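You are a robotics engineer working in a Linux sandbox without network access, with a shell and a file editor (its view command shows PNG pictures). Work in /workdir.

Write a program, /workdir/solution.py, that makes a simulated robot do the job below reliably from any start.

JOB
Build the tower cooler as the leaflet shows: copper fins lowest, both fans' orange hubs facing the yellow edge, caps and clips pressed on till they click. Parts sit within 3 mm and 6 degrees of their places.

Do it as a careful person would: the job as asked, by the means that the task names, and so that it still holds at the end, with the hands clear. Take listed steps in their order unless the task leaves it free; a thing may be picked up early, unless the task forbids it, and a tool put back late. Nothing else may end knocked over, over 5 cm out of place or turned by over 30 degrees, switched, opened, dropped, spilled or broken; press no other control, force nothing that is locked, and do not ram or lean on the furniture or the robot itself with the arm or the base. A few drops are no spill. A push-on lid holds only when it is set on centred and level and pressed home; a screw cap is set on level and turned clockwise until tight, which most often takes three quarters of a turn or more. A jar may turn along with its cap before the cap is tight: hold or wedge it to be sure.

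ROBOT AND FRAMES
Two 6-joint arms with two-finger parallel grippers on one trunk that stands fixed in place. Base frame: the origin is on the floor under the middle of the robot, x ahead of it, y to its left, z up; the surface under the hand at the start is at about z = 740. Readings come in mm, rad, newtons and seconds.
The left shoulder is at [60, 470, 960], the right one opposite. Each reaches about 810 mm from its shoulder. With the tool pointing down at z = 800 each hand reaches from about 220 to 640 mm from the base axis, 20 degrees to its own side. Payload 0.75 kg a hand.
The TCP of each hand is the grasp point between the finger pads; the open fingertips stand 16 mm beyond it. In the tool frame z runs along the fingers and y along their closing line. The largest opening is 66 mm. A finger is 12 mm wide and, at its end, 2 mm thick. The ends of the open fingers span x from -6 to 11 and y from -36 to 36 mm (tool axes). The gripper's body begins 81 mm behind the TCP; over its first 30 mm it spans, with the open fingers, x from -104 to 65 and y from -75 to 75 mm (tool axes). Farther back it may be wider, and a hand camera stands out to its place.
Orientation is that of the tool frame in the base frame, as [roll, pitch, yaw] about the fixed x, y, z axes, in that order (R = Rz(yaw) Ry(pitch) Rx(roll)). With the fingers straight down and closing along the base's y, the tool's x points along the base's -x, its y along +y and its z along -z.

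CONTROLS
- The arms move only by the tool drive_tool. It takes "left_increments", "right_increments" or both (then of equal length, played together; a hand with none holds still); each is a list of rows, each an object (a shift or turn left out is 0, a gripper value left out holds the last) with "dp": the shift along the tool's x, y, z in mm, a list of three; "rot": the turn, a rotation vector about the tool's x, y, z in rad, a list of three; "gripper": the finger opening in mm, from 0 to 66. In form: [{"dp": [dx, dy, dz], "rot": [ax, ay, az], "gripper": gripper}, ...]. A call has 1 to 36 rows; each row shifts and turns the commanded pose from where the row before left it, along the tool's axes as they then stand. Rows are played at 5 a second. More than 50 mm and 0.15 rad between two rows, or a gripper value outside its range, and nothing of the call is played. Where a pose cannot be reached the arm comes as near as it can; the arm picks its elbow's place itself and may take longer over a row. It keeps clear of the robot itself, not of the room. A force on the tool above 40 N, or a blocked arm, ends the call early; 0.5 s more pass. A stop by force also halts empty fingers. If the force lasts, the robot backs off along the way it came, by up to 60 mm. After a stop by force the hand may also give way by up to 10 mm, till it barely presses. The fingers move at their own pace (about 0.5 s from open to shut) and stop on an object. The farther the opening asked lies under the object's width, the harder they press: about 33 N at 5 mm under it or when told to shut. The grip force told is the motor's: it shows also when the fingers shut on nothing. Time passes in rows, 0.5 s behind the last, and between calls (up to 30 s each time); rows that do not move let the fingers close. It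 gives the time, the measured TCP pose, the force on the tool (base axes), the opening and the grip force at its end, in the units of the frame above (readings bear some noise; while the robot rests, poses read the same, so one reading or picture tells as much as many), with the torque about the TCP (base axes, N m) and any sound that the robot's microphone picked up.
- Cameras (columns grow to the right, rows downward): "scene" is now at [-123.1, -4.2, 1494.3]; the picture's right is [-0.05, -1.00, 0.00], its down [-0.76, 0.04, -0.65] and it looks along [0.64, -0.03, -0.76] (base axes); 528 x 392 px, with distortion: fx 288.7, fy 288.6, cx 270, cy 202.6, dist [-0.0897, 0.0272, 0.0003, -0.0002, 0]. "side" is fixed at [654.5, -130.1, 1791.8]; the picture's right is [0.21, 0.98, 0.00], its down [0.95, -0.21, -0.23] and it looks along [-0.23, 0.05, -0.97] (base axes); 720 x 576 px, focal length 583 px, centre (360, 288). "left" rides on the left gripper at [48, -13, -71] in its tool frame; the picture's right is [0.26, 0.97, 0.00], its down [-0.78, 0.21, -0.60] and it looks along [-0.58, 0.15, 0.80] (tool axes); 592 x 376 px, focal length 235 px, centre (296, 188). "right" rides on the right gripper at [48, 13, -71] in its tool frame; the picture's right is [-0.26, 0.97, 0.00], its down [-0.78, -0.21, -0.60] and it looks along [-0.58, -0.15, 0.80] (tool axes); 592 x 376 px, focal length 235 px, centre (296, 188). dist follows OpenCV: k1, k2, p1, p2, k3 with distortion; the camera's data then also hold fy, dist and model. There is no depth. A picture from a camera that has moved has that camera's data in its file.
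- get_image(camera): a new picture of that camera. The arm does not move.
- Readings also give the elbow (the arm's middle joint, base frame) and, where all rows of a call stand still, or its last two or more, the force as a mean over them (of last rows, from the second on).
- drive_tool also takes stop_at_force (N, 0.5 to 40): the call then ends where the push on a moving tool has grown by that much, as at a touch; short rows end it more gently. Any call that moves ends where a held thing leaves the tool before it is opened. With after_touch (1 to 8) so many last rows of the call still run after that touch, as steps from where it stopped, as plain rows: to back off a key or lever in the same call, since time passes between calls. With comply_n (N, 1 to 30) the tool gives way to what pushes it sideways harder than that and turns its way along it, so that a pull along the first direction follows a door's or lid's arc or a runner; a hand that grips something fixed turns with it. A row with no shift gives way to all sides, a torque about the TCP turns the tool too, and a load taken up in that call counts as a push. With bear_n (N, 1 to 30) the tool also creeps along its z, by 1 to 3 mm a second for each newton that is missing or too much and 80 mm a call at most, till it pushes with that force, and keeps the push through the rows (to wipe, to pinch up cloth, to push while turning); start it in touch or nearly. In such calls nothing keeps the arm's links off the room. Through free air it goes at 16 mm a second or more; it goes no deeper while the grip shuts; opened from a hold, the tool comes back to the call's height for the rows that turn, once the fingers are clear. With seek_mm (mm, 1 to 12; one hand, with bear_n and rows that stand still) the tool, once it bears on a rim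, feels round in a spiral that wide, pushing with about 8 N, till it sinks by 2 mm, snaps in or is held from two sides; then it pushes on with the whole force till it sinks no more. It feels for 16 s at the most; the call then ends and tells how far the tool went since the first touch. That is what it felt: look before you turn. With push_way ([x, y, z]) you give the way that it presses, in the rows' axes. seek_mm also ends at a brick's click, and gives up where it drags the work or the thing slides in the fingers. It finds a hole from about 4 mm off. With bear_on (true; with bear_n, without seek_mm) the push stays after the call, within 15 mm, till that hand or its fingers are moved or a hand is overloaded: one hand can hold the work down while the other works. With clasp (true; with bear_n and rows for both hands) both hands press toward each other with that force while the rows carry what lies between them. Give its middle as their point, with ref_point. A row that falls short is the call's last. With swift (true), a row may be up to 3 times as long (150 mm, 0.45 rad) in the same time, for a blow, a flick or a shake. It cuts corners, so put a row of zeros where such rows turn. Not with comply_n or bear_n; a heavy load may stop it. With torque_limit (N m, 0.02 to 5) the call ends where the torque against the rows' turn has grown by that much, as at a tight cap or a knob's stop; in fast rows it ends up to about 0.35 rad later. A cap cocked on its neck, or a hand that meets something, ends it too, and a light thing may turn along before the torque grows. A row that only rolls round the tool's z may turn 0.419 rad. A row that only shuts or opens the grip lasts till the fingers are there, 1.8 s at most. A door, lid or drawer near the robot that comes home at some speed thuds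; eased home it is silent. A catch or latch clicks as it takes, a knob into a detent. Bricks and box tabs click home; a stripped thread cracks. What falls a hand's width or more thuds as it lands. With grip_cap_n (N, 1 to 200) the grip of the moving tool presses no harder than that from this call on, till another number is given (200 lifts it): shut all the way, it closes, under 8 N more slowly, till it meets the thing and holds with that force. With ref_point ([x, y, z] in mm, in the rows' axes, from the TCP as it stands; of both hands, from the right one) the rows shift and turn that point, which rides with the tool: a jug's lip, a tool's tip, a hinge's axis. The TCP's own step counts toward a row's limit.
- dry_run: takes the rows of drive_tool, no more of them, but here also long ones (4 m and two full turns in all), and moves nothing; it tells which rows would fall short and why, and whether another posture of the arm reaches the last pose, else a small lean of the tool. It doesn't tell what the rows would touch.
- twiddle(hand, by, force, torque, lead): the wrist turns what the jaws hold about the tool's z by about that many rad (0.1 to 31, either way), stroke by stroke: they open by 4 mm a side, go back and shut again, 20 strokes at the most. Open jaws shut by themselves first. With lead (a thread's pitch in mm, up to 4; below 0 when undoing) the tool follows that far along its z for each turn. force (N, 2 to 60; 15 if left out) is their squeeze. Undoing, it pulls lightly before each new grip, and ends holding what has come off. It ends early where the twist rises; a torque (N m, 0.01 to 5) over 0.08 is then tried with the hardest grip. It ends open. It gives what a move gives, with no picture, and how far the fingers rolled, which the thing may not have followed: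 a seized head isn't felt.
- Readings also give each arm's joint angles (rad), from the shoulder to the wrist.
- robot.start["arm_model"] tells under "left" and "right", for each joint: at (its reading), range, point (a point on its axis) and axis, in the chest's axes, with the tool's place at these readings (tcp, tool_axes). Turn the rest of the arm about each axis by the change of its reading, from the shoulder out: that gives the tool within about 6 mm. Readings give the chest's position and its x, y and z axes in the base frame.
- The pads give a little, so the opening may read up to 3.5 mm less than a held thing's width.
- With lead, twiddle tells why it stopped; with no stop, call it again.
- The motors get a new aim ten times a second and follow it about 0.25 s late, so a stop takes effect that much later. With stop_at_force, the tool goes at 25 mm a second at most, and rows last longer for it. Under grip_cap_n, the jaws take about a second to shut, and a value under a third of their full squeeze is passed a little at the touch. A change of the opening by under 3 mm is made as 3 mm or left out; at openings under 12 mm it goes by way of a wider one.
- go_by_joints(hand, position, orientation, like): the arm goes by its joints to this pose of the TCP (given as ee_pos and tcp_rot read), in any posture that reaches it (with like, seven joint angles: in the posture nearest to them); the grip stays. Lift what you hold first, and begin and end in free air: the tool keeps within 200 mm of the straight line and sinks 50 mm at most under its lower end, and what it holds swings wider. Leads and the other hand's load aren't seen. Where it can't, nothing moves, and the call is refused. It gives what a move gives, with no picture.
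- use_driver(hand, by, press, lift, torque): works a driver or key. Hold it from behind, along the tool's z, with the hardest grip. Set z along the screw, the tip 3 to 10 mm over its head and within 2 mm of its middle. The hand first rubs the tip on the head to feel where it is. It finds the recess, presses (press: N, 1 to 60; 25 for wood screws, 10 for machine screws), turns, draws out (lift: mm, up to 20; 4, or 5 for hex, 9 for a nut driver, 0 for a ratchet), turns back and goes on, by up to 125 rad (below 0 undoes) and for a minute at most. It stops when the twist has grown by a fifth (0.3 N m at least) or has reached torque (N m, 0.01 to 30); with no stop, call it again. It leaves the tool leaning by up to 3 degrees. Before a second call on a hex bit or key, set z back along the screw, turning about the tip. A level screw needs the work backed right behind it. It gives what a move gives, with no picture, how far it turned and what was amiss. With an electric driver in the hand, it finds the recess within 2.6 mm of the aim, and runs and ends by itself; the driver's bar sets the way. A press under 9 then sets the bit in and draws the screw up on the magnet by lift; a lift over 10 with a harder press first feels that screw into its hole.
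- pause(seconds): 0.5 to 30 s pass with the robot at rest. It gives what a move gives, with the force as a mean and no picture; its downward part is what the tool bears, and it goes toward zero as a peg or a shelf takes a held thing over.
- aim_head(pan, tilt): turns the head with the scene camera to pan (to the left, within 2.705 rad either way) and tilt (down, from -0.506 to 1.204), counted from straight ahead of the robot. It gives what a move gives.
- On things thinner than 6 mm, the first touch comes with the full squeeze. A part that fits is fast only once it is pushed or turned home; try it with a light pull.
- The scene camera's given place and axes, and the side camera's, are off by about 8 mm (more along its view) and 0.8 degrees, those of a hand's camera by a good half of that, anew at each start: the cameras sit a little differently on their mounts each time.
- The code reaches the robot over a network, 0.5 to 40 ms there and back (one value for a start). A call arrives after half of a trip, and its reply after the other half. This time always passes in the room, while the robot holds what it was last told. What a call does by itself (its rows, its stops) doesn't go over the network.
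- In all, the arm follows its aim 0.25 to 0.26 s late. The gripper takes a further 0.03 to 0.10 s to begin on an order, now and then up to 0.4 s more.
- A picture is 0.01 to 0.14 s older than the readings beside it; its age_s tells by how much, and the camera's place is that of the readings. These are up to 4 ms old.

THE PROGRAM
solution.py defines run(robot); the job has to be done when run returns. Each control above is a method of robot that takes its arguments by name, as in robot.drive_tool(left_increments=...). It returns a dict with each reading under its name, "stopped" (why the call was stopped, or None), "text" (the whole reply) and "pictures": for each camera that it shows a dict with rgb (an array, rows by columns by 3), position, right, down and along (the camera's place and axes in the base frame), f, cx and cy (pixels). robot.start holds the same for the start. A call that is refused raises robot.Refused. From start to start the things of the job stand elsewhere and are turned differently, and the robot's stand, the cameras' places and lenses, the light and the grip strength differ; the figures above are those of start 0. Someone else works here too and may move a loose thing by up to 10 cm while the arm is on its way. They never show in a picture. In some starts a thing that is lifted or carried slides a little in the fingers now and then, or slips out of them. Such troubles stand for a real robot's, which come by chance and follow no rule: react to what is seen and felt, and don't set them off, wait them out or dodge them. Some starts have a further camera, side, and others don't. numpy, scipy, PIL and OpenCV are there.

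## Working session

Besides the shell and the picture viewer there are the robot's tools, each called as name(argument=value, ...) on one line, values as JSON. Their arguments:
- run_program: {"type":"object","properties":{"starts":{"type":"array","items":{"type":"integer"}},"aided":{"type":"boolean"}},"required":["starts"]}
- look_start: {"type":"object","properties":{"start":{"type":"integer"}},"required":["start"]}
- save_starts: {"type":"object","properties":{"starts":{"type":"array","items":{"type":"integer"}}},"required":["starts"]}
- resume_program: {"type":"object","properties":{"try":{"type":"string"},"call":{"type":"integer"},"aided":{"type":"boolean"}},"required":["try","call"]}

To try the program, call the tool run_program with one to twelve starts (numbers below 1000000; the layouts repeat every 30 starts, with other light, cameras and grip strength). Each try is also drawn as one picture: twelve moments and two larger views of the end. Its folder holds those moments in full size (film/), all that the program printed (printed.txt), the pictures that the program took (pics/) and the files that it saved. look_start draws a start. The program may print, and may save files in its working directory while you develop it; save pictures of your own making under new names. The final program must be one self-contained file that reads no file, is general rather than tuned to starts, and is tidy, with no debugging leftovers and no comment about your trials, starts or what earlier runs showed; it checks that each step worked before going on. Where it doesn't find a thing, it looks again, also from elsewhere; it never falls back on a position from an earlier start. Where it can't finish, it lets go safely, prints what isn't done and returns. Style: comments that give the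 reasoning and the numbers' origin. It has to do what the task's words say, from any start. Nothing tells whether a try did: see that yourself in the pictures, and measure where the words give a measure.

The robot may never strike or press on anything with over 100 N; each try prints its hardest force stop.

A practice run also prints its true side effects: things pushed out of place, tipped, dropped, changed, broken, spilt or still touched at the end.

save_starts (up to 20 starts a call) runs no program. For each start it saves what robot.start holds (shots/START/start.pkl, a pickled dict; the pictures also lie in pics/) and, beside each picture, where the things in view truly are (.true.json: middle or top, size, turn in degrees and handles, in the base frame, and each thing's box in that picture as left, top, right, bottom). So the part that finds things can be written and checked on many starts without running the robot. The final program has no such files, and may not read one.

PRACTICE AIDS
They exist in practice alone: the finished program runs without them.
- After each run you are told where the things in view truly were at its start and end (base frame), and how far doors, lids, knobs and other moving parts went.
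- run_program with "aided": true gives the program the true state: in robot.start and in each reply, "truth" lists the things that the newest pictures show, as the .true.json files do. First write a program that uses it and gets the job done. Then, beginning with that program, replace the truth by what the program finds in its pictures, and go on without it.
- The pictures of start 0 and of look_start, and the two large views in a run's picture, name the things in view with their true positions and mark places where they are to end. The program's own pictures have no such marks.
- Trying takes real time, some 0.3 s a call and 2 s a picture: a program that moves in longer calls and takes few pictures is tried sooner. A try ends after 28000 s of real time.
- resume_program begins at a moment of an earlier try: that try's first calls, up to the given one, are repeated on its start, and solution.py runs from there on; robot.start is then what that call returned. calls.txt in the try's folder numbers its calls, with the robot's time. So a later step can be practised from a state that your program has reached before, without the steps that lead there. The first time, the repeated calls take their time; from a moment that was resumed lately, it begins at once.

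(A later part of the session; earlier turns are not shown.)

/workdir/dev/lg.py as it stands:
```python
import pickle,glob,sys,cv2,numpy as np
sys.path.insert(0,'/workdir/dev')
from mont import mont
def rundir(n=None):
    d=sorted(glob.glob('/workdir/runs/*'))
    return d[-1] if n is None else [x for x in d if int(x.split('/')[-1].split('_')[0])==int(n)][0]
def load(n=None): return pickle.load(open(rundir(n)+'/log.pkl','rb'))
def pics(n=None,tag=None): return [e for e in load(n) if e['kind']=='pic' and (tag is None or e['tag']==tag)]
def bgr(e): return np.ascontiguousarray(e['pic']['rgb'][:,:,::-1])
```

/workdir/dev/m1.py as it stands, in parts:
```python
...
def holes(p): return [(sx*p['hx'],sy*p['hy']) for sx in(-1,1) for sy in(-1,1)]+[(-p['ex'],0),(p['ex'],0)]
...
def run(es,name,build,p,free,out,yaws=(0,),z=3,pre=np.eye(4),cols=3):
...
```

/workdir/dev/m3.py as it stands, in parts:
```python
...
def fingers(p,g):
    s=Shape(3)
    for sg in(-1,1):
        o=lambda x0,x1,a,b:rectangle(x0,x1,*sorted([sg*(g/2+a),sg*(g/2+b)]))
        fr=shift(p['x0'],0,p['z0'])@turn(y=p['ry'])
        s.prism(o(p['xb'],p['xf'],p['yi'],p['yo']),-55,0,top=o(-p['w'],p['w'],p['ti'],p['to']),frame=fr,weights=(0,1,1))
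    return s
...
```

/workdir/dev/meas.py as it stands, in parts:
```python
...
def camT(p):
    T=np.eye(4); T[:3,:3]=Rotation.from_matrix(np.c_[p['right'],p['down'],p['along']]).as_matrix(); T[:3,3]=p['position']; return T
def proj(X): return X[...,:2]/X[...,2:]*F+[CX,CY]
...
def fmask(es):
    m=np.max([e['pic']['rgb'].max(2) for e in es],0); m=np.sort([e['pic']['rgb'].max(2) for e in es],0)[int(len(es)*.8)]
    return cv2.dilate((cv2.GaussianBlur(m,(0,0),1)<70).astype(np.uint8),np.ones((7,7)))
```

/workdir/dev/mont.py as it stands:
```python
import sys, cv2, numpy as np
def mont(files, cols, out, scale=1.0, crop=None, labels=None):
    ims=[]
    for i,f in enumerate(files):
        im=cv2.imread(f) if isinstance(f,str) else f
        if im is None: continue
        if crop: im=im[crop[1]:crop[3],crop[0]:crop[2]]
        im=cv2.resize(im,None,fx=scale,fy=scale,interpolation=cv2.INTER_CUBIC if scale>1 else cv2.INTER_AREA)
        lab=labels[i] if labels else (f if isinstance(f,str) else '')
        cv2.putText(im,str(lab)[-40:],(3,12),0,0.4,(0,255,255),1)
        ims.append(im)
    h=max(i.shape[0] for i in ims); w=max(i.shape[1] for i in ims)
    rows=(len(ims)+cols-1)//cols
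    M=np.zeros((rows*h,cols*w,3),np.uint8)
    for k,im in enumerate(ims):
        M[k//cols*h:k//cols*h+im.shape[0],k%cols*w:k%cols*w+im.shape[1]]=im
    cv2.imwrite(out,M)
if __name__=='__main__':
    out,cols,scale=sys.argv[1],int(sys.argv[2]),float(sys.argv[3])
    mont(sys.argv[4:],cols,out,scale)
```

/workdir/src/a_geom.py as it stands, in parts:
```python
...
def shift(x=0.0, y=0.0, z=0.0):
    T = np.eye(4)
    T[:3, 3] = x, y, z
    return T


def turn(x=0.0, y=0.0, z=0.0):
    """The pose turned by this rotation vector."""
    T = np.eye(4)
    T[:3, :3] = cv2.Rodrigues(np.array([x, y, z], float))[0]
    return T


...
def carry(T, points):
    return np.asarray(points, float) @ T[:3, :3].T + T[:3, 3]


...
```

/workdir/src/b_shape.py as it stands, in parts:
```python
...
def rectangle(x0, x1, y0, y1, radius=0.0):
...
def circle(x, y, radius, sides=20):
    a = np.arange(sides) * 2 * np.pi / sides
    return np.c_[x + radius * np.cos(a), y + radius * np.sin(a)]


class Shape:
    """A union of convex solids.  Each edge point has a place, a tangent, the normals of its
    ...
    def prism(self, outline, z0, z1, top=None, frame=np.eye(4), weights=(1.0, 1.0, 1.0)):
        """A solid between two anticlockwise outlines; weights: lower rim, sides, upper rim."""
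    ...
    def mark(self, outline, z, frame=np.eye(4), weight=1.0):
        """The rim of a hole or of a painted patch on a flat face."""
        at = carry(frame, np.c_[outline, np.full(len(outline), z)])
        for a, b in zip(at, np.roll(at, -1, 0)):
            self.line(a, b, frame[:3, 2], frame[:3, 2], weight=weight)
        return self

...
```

View /workdir/v/m1.png

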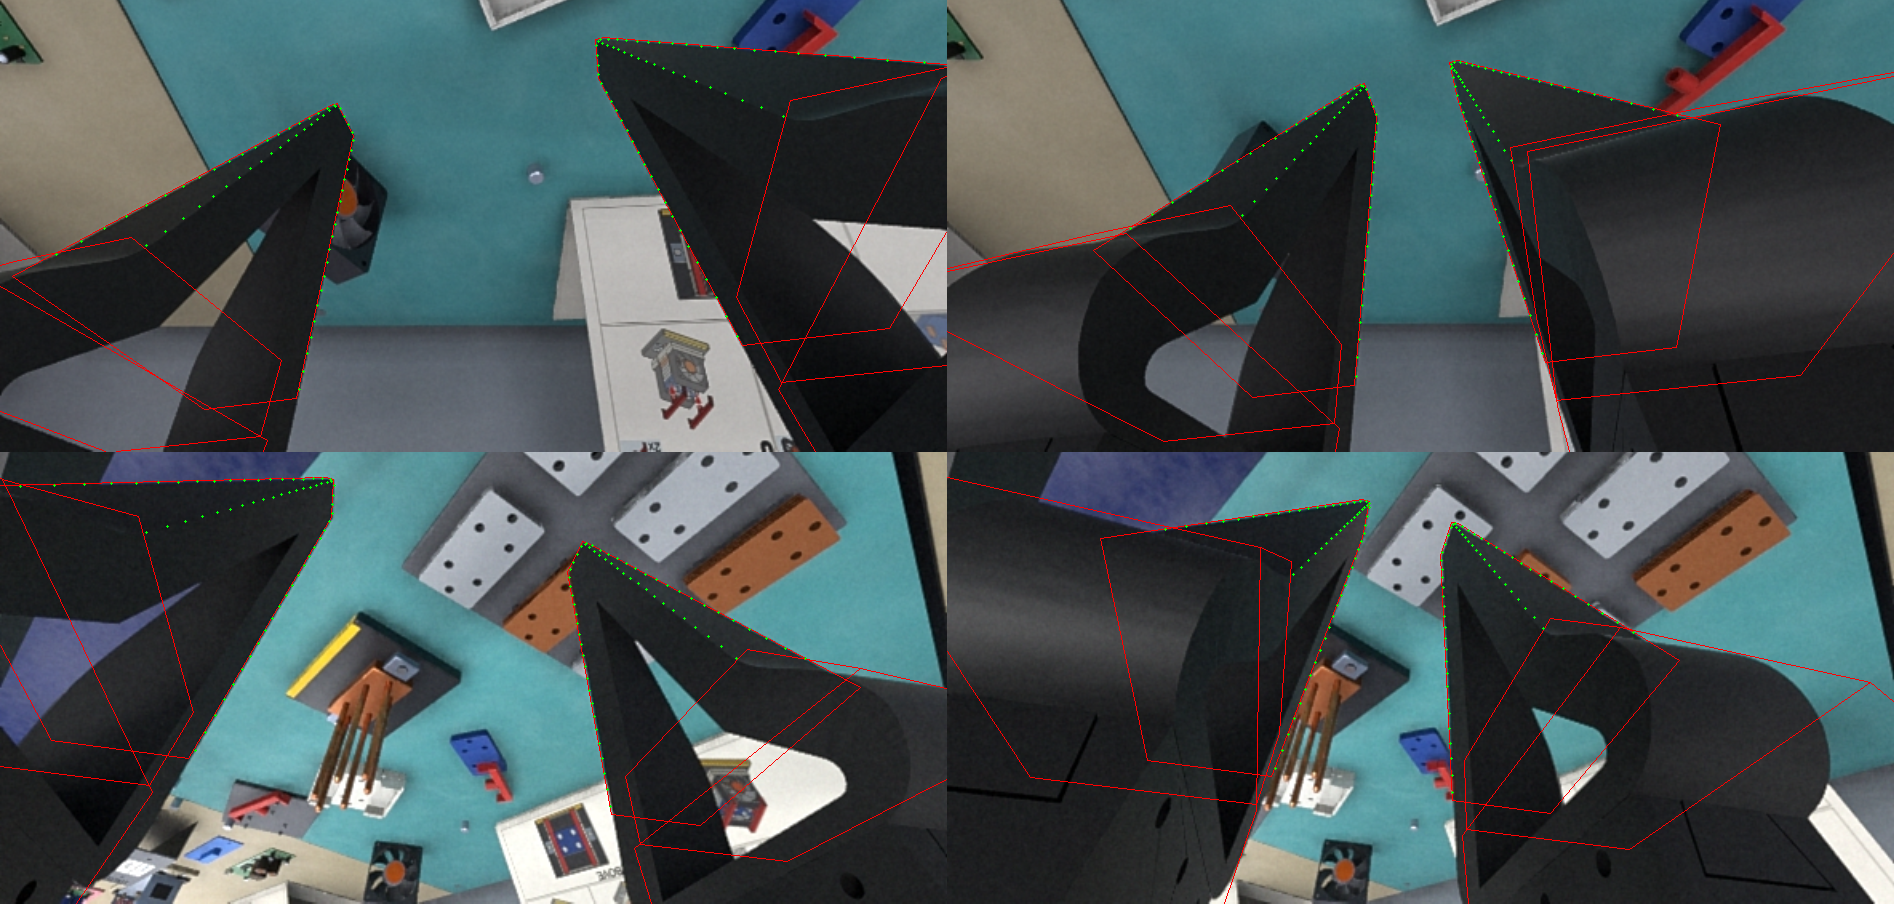

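```bash
cd /workdir
cat > dev/m4.py <<'EOF'
exec(open('/workdir/dev/m1.py').read().split("if __name__")[0])
P=pics(6); mask=fmask([e for e in P if e['cam']=='right' and e['tag']!='finger'])
H6=dict(hx=17,hy=12,ex=34)
def core(p):
    s=Shape(); s.prism(rectangle(-p['l'],p['l'],-p['w'],p['w']),p['z0'],p['h'])
    s.mark(rectangle(-p['sx'],p['sx'],-p['s0'],-p['s1']),p['sh'])
    s.prism(rectangle(-p['bx'],p['bx'],-p['by'],p['by']),p['h'],p['bh'])
    for sg in(-1,1): s.prism(rectangle(*sorted([sg*p['t0'],sg*p['tx']]),-p['ty'],p['ty']),p['h'],p['th'],weights=(0,0,1))
    for i,(x,y) in enumerate(holes(p)):
        H=p['H']; r=p['r']
        s.prism(circle(x,y,r),p['bh'],H-p['c'],weights=(1,1,0)); s.prism(circle(x,y,r),H-p['c'],H,top=circle(x,y,p['rt']))
    return s
p=dict(l=65,w=55,z0=0,h=16,sh=16.3,sx=60.5,s0=55.3,s1=47.3,bx=39.5,by=19.6,bh=28.5,t0=40,tx=59,ty=11,th=23,H=112,r=2.9,c=2.3,rt=1.75,**H6)
run(P[29:39],'cooler core',core,p,[k for k in p if k not in('H','hx','hy','ex')],'v/m1.png',yaws=(-.04,0,.04),z=3)
def cradle(p):
    s=Shape(); s.prism(rectangle(-p['cx'],p['cx'],-p['cy'],p['cy']),0,p['ch'],weights=(0,0,1))
    for x,y in holes(p): s.mark(circle(x,y,p['hr']),p['ch'])
    for sg in(-1,1):
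        Y=lambda a,b:sorted([sg*a,sg*b])
        s.prism(rectangle(-p['ox'],p['ox'],*Y(p['cy'],p['oy'])),0,p['fl'],weights=(1,0,1))
        s.prism(rectangle(-p['ox'],p['ox'],*Y(p['iy'],p['oy'])),p['fl'],p['wh'])
        for sx in(-1,1): s.prism(rectangle(*sorted([sx*p['ix'],sx*p['ox']]),*Y(p['ey'],p['oy'])),p['fl'],p['eh'])
    return s
p=dict(cx=43,cy=21,ch=18,hr=3.3,ox=44,oy=51,fl=4,iy=48,wh=22,ix=41,ey=22,eh=22,**H6)
run(P[7:15],'fan cradle',cradle,p,[k for k in p if k not in('hx','hy','ex')],'v/m2.png',yaws=(-.04,0,.04),z=3)
EOF
python3 dev/m4.py | grep -v "cam err"; python3 - <<'EOF'
import sys; sys.path.insert(0,'/workdir/dev')
from lg import *
P=pics(6)
mont([bgr(P[i]) for i in (7,8,12,13,14,37)],3,'/workdir/v/m3.png',2.4,crop=(165,20,435,240))
EOF
```

```text
rms 0.33 inl 0.75 {'l': '64.81+-0.03', 'w': '55.14+-0.03', 'z0': '-0.57+-0.16', 'h': '15.46+-0.09', 'sh': '16.10+-0.09', 'sx': '60.42+-0.08', 's0': '55.35+-0.03', 's1': '47.69+-0.03', 'bx': '39.56+-0.03', 'by': '19.28+-0.02', 'bh': '28.48+-0.08', 't0': '40.88+-0.05', 'tx': '59.76+-0.04', 'ty': '11.83+-0.03', 'th': '23.30+-0.10', 'r': '2.89+-0.01', 'c': '2.06+-0.05', 'rt': '1.65+-0.02'}
rms 0.33 inl 0.75 {'l': '64.83+-0.03', 'w': '55.14+-0.03', 'z0': '-0.65+-0.16', 'h': '15.45+-0.09', 'sh': '16.09+-0.09', 'sx': '60.40+-0.08', 's0': '55.35+-0.03', 's1': '47.69+-0.03', 'bx': '39.55+-0.03', 'by': '19.28+-0.02', 'bh': '28.48+-0.08', 't0': '40.95+-0.04', 'tx': '59.75+-0.04', 'ty': '11.83+-0.03', 'th': '23.33+-0.10', 'r': '2.89+-0.01', 'c': '2.07+-0.05', 'rt': '1.65+-0.02'}
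rms 0.31 inl 0.7 {'cx': '44.14+-0.03', 'cy': '22.01+-0.02', 'ch': '15.55+-0.06', 'hr': '3.34+-0.01', 'ox': '44.07+-0.03', 'oy': '51.18+-0.04', 'fl': '0.02+-0.05', 'iy': '49.69+-0.03', 'wh': '18.76+-0.06', 'ix': '40.46+-0.03', 'ey': '23.02+-0.03', 'eh': '19.69+-0.07'}
rms 0.29 inl 0.71 {'cx': '44.12+-0.03', 'cy': '21.98+-0.02', 'ch': '15.47+-0.06', 'hr': '3.33+-0.01', 'ox': '44.06+-0.03', 'oy': '51.18+-0.03', 'fl': '0.03+-0.05', 'iy': '49.65+-0.03', 'wh': '18.72+-0.06', 'ix': '40.47+-0.03', 'ey': '23.04+-0.03', 'eh': '19.44+-0.07'}
```

View /workdir/v/m3.png

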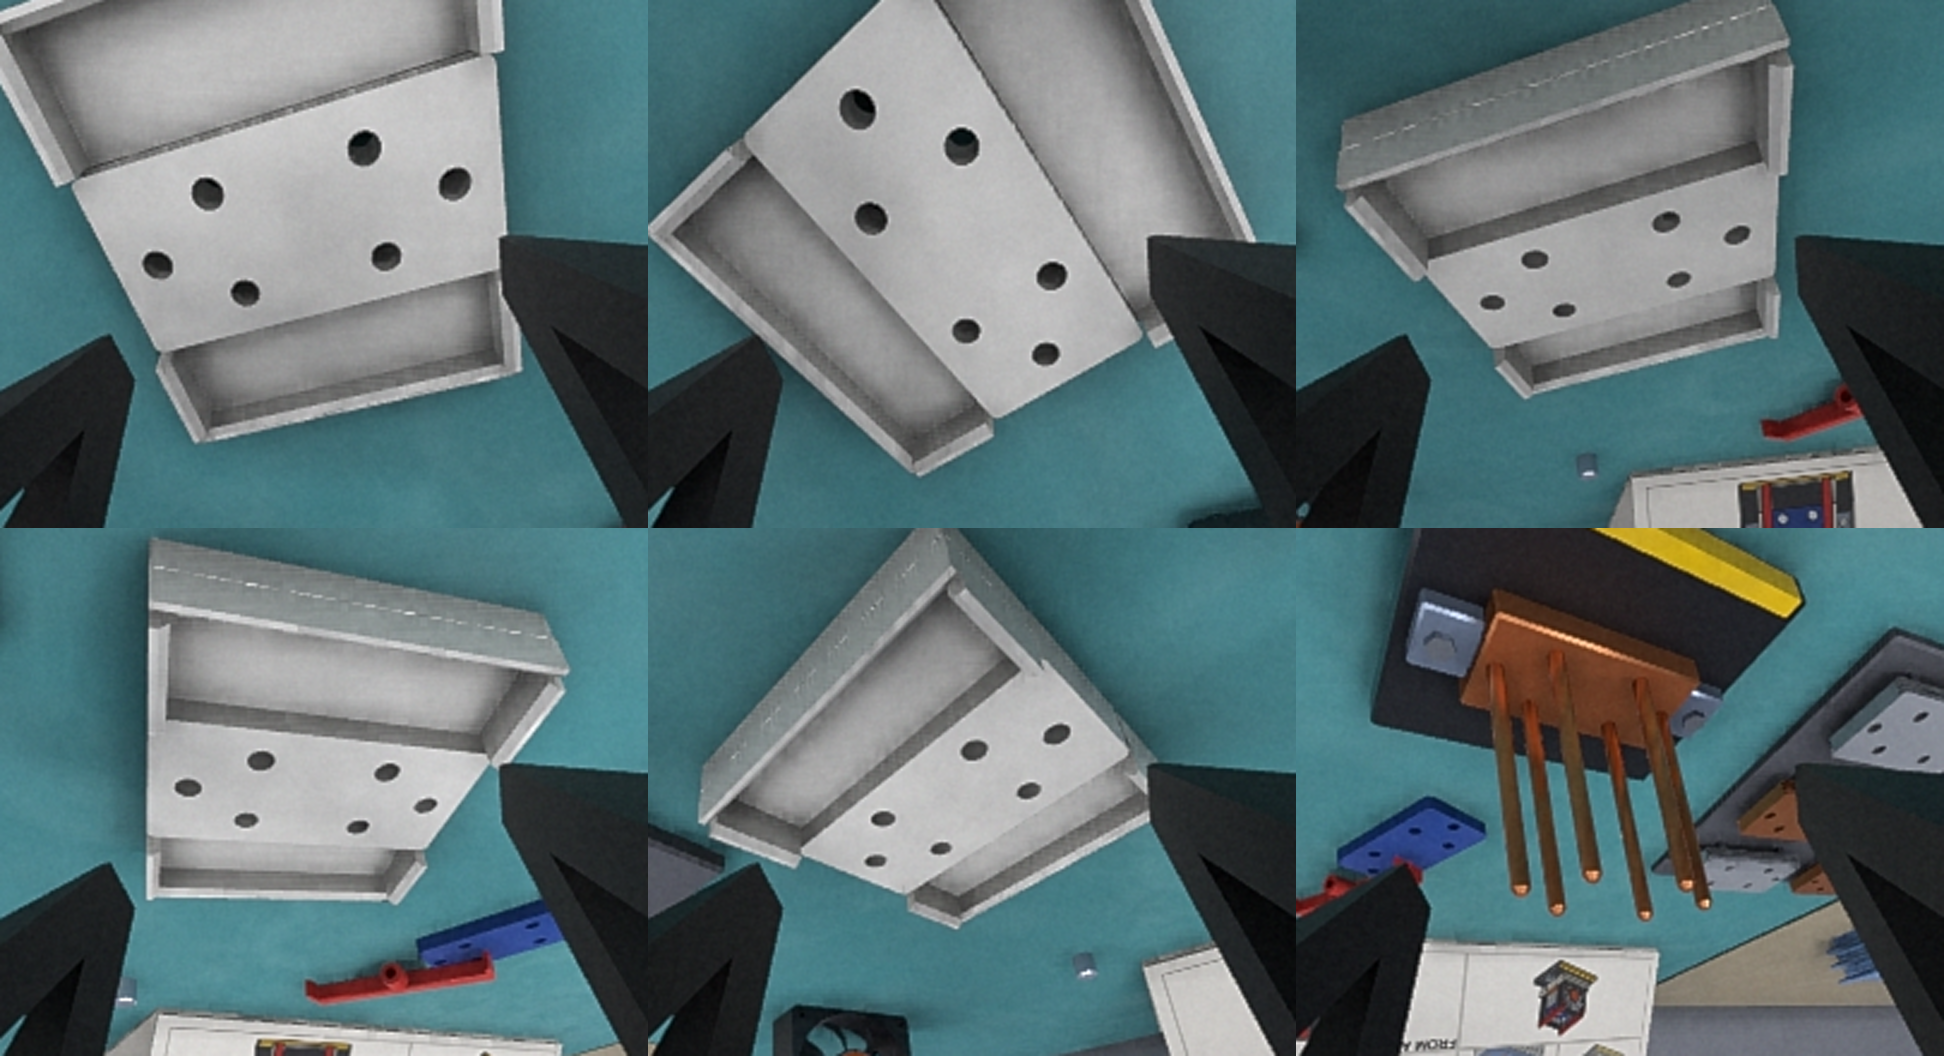

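```bash
cd /workdir; cat > dev/m5.py <<'EOF'
exec(open('/workdir/dev/m4.py').read().split("def core(p)")[0])
def cradle(p):
    s=Shape(); s.prism(rectangle(-p['cx'],p['cx'],-p['cy'],p['cy']),p['fl'],p['ch'],weights=(1,0,1))
    for x,y in holes(p): s.mark(circle(x,y,p['hr']),p['ch'])
    s.prism(rectangle(-p['ox'],p['ox'],-p['oy'],p['oy']),p['z0'],p['fl'],weights=(1,1,0))
    for sg in(-1,1):
        Y=lambda a,b:sorted([sg*a,sg*b])
        s.prism(rectangle(-p['ox'],p['ox'],*Y(p['iy'],p['oy'])),p['fl'],p['wc'],weights=(1,0,0))
        s.prism(rectangle(-p['ox'],p['ox'],*Y(p['iy'],p['oy'])),p['wc'],p['wh'],top=rectangle(-p['ox'],p['ox'],*Y(p['ty'],p['oy'])))
        for sx in(-1,1):
            X=lambda a,b:sorted([sx*a,sx*b])
            s.prism(rectangle(*X(p['ix'],p['ox']),*Y(p['ey'],p['iy'])),p['fl'],p['wc'],weights=(1,0,0))
            s.prism(rectangle(*X(p['ix'],p['ox']),*Y(p['ey'],p['iy'])),p['wc'],p['wh'],top=rectangle(*X(p['tx'],p['ox']),*Y(p['ey'],p['iy'])))
    return s
p=dict(cx=44,cy=22,ch=18,hr=3.3,ox=44,oy=51,fl=8,iy=48,wh=22,wc=19.5,ix=40.6,ey=22.5,ty=50,tx=43,z0=0,**H6)
run(P[7:15],'fan cradle',cradle,p,[k for k in p if k not in('hx','hy','ex','wh')],'v/m1.png',yaws=(-.04,0,.04),z=2.5)
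def clip(p):
    s=Shape(2); s.prism(rectangle(-p['w'],p['w'],-p['l'],p['l']),p['b0'],24)
    s.prism(circle(0,0,p['r']),p['s0'],p['b0'],weights=(1,1,0)); s.mark(circle(0,0,p['hr'])[::-1],-p['s0'],frame=turn(x=np.pi))
    for sg in(-1,1):
        s.prism(rectangle(-p['lw'],p['lw'],*sorted([sg*p['l0'],sg*p['l1']])),p['lc'],p['b0'],weights=(0,1,0))
        s.prism(rectangle(-p['lw'],p['lw'],*sorted([sg*p['l2'],sg*p['l1']])),p['lz'],p['lc'],top=rectangle(-p['lw'],p['lw'],*sorted([sg*p['l0'],sg*p['l1']])),weights=(1,1,0))
    return s
p=dict(w=5,l=51.5,b0=16,r=6,s0=2,hr=3,lw=4,l0=48.2,l1=51.5,l2=50.8,lc=5,lz=1)
for pre in (shift(0,0,7)@turn(y=96*DEG)@shift(0,0,-12),shift(0,0,7)@turn(y=-96*DEG)@shift(0,0,-12)):
  run(P[15:21],'fan clip',clip,p,[k for k in p if k not in('l',)],'v/m2.png' if pre[0,2]>0 else 'v/m3.png',yaws=(0,),z=3,pre=pre)
EOF
python3 dev/m5.py | grep -v "cam err"; python3 - <<'EOF'
import sys; sys.path.insert(0,'/workdir/dev')
from lg import *
P=pics(6)
mont([bgr(P[i]) for i in (15,17,18,21,22,26,46,47,51)],3,'/workdir/v/m4.png',2.2,crop=(165,20,435,220))
EOF
```

```text
rms 0.33 inl 0.74 {'cx': '44.09+-0.03', 'cy': '22.28+-0.02', 'ch': '17.69+-0.03', 'hr': '3.35+-0.01', 'ox': '44.13+-0.03', 'oy': '51.04+-0.04', 'fl': '11.52+-0.03', 'iy': '48.09+-0.03', 'wc': '19.97+-0.03', 'ix': '40.51+-0.03', 'ey': '21.71+-0.05', 'ty': '51.00+-0.04', 'tx': '44.19+-0.03', 'z0': '2.28+-0.06'}
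rms 0.34 inl 0.74 {'cx': '44.10+-0.03', 'cy': '22.27+-0.02', 'ch': '17.68+-0.03', 'hr': '3.35+-0.01', 'ox': '44.15+-0.03', 'oy': '51.01+-0.04', 'fl': '11.50+-0.03', 'iy': '48.07+-0.03', 'wc': '19.97+-0.03', 'ix': '40.53+-0.03', 'ey': '21.45+-0.05', 'ty': '50.98+-0.04', 'tx': '44.22+-0.03', 'z0': '2.25+-0.06'}
rms 0.34 inl 0.65 {'w': '5.58+-0.07', 'b0': '15.78+-0.03', 'r': '6.09+-0.03', 's0': '0.65+-0.06', 'hr': '3.18+-0.10', 'lw': '4.83+-0.06', 'l0': '48.69+-0.06', 'l1': '52.13+-0.07', 'l2': '52.21+-0.11', 'lc': '6.27+-0.18', 'lz': '0.06+-0.08'}
rms 0.35 inl 0.68 {'w': '5.19+-0.06', 'b0': '15.23+-0.03', 'r': '6.10+-0.03', 's0': '-0.12+-0.06', 'hr': '3.13+-0.10', 'lw': '4.76+-0.06', 'l0': '48.73+-0.06', 'l1': '52.16+-0.06', 'l2': '51.04+-0.09', 'lc': '5.87+-0.20', 'lz': '1.28+-0.07'}
rms 0.33 inl 0.49 {'w': '5.07+-0.15', 'b0': '17.28+-0.03', 'r': '5.27+-0.08', 's0': '3.89+-0.07', 'hr': '0.32+-0.30', 'lw': '2.79+-0.15', 'l0': '47.44+-0.08', 'l1': '52.07+-0.10', 'l2': '51.46+-0.25', 'lc': '2.74+-0.21', 'lz': '2.83+-0.12'}
rms 0.29 inl 0.52 {'w': '5.46+-0.31', 'b0': '17.57+-0.03', 'r': '5.32+-0.08', 's0': '4.08+-0.08', 'hr': '0.32+-0.91', 'lw': '2.96+-0.16', 'l0': '46.99+-0.10', 'l1': '51.41+-0.12', 'l2': '51.10+-0.91', 'lc': '2.78+-0.91', 'lz': '5.06+-0.50'}
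```

View /workdir/v/m4.png

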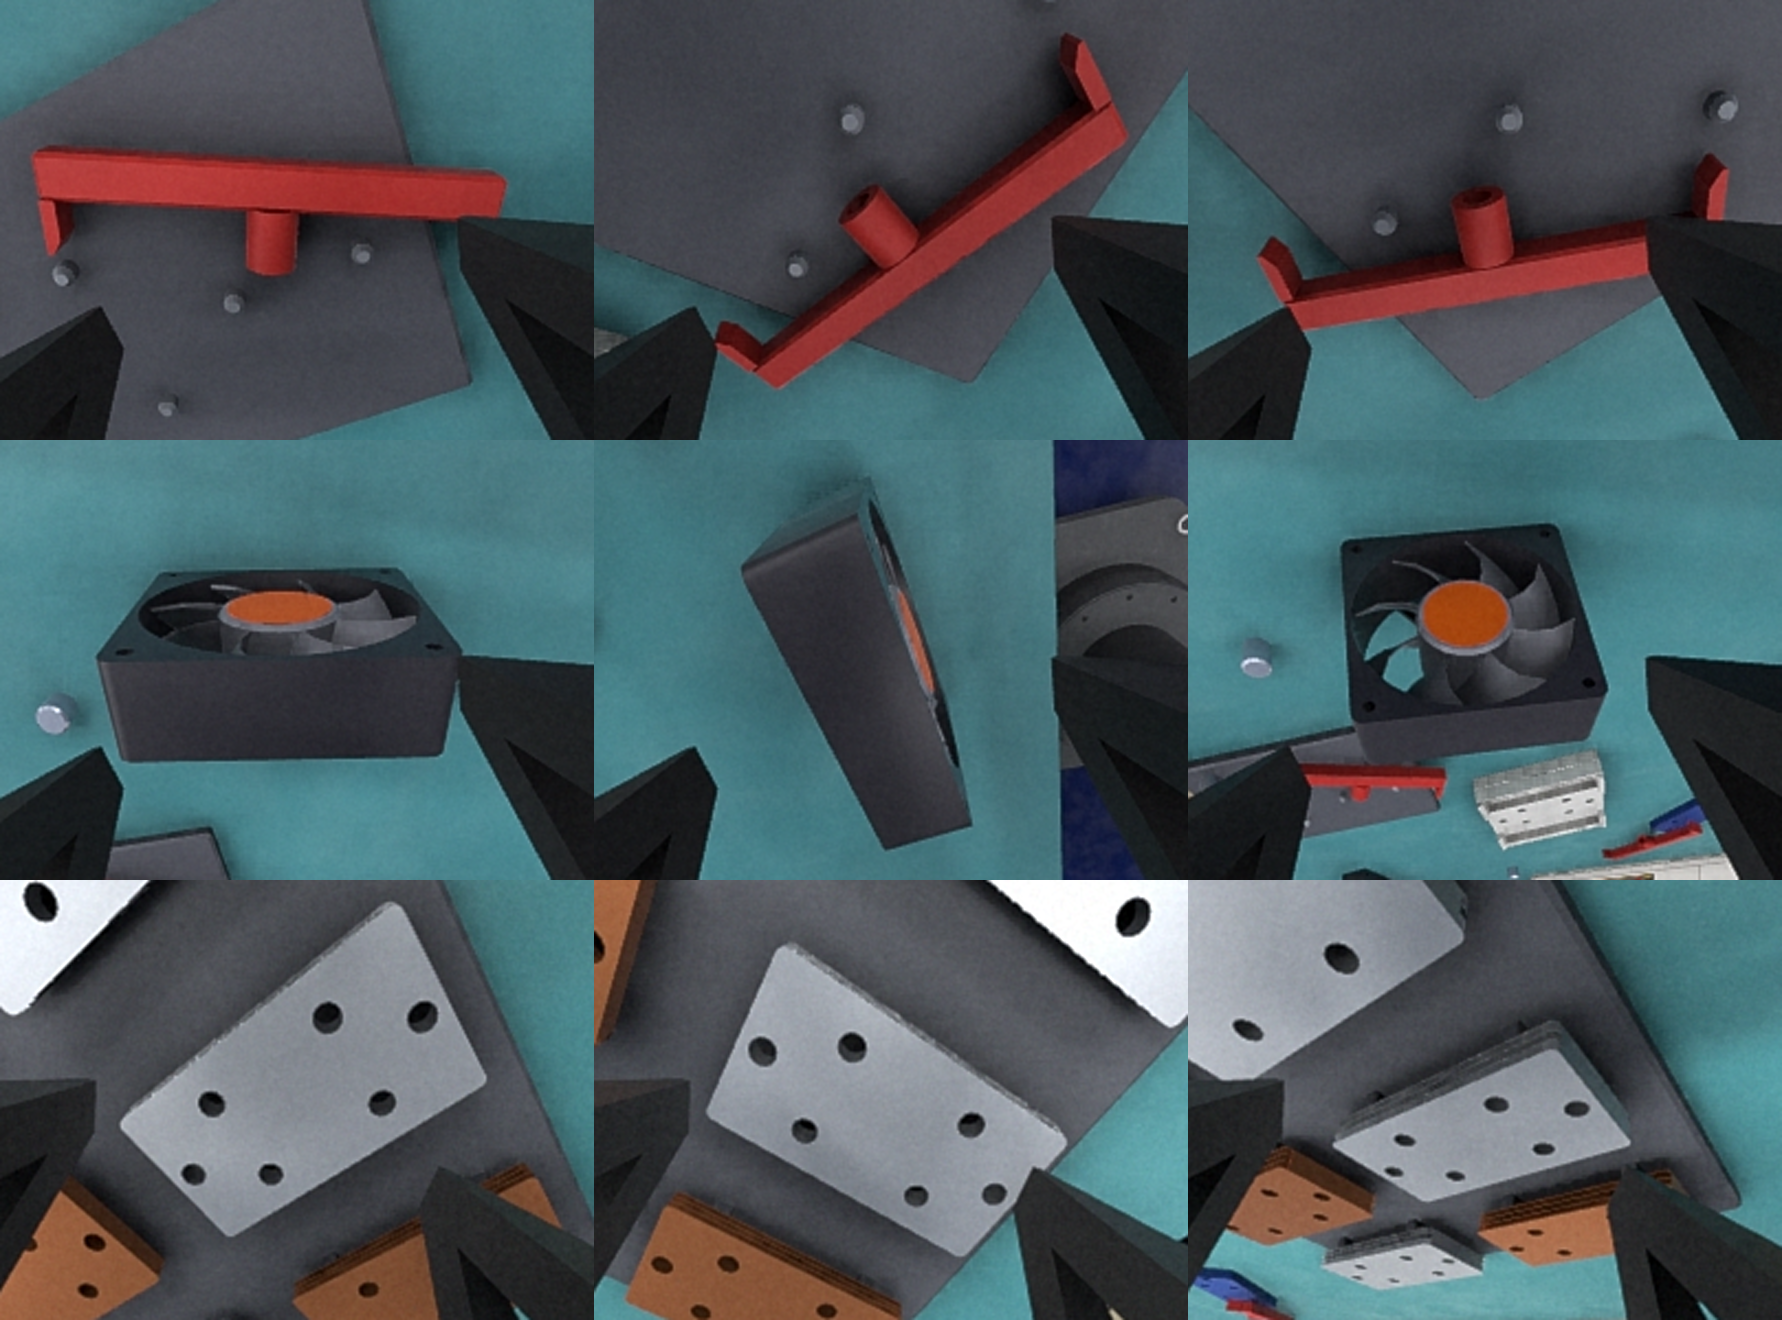

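```bash
cd /workdir; cat > dev/m6.py <<'EOF'
exec(open('/workdir/dev/m4.py').read().split("def core(p)")[0])
FACE=shift(0,0,40)@turn(x=np.pi/2)
def fan(p):
    s=Shape(); s.prism(rectangle(-40,40,-40,40,p['r']),-p['t'],p['t'],frame=FACE)
    s.mark(circle(0,0,p['a'],40),p['t'],FACE); s.mark(circle(0,0,p['a'],40),p['t'],FACE@turn(y=np.pi))
    s.mark(circle(0,0,p['hr'],24),p['hz'],FACE)
    for x in(-1,1):
        for y in(-1,1): s.mark(circle(x*p['sx'],y*p['sx'],p['sr'],10),p['t'],FACE)
    return s
Shape._h=Shape.hides; Shape.hides=lambda s,e,p,margin=-1.2:s._h(e,p,margin)
run(P[21:27],'cooler fan',fan,dict(r=4,t=12.5,a=38,hr=12.5,hz=12.3,sx=35.7,sr=2.1),['r','t','a','hr','hz','sx','sr'],'v/m1.png',yaws=(-.04,0,.04),z=2)
Shape.hides=Shape._h
def pack(p):
    s=Shape(); s.prism(rectangle(-p['l'],p['l'],-p['w'],p['w'],p['r']),p['z0'],8)
    for x,y in holes(p): s.mark(circle(x,y,p['hr']),8)
    return s
mask=fmask([e for e in P[46:52]])
run(P[46:52],'aluminium fin pack',pack,dict(l=40,w=22,r=2,z0=0,hr=3.3,**H6),['l','w','r','z0','hr'],'v/m2.png',yaws=(-.04,0,.04),z=2)
ims=[]
for e in P[15:27]:
    for t in e['truth']:
        if t['name']=='pipe cap':
            X=carry(inv(camT(e['pic'])),t['centre']); u=proj(X).round().astype(int)
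            if X[2]<170 and 35<u[0]<557 and 35<u[1]<340: ims.append(bgr(e)[u[1]-35:u[1]+35,u[0]-35:u[0]+35])
P5=pics(5); ims+=[bgr(P5[i])[90:160,265:335] for i in (29,30,31,32,33,34)]
mont(ims[:8]+ims[-4:],6,'v/m3.png',4)
EOF
python3 dev/m6.py
```

```text
rms 0.3 inl 0.72 {'r': '3.79+-0.14', 't': '12.56+-0.02', 'a': '37.94+-0.04', 'hr': '15.02+-0.06', 'hz': '12.22+-0.04', 'sx': '36.02+-0.06', 'sr': '4.12+-0.07'}
rms 0.3 inl 0.72 {'r': '3.79+-0.14', 't': '12.56+-0.02', 'a': '37.94+-0.04', 'hr': '14.98+-0.06', 'hz': '12.22+-0.04', 'sx': '36.02+-0.06', 'sr': '4.12+-0.07'}
  cam err [-0.02  3.95 -2.03] [ 0.91 -0.97 -1.27]
  cam err [-2.21 17.46  9.  ] [-6.55 -1.32 -0.29]
  cam err [-4.08  0.51 -0.65] [ 0.51 -1.21 -1.32]
  cam err [ 1.52  1.01 -0.82] [ 1.05 -1.02 -1.21]
  cam err [-0.93 -1.24 -0.3 ] [ 0.77 -1.37 -1.19]
  cam err [-0.05  4.48  0.17] [ 1.65 -0.66 -1.08]
rms 0.19 inl 0.83 {'l': '40.11+-0.03', 'w': '22.15+-0.03', 'r': '2.38+-0.09', 'z0': '-0.51+-0.10', 'hr': '3.19+-0.01'}
rms 0.19 inl 0.83 {'l': '40.11+-0.03', 'w': '22.14+-0.03', 'r': '2.38+-0.09', 'z0': '-0.50+-0.10', 'hr': '3.19+-0.01'}
  cam err [4.11 5.22 3.26] [-1.59 -0.64 -5.71]
  cam err [-7.22  6.39  4.47] [-1.96 -1.11 -5.74]
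  cam err [-13.29  -2.89   6.48] [-2.2  -2.11 -5.73]
  cam err [ 6.1  -5.73  3.16] [-1.08 -1.38 -5.63]
  cam err [ -3.18 -12.3    5.52] [-1.21 -2.06 -5.62]
  cam err [-5.42 10.71  3.09] [ 3.17  0.2  -4.97]
```

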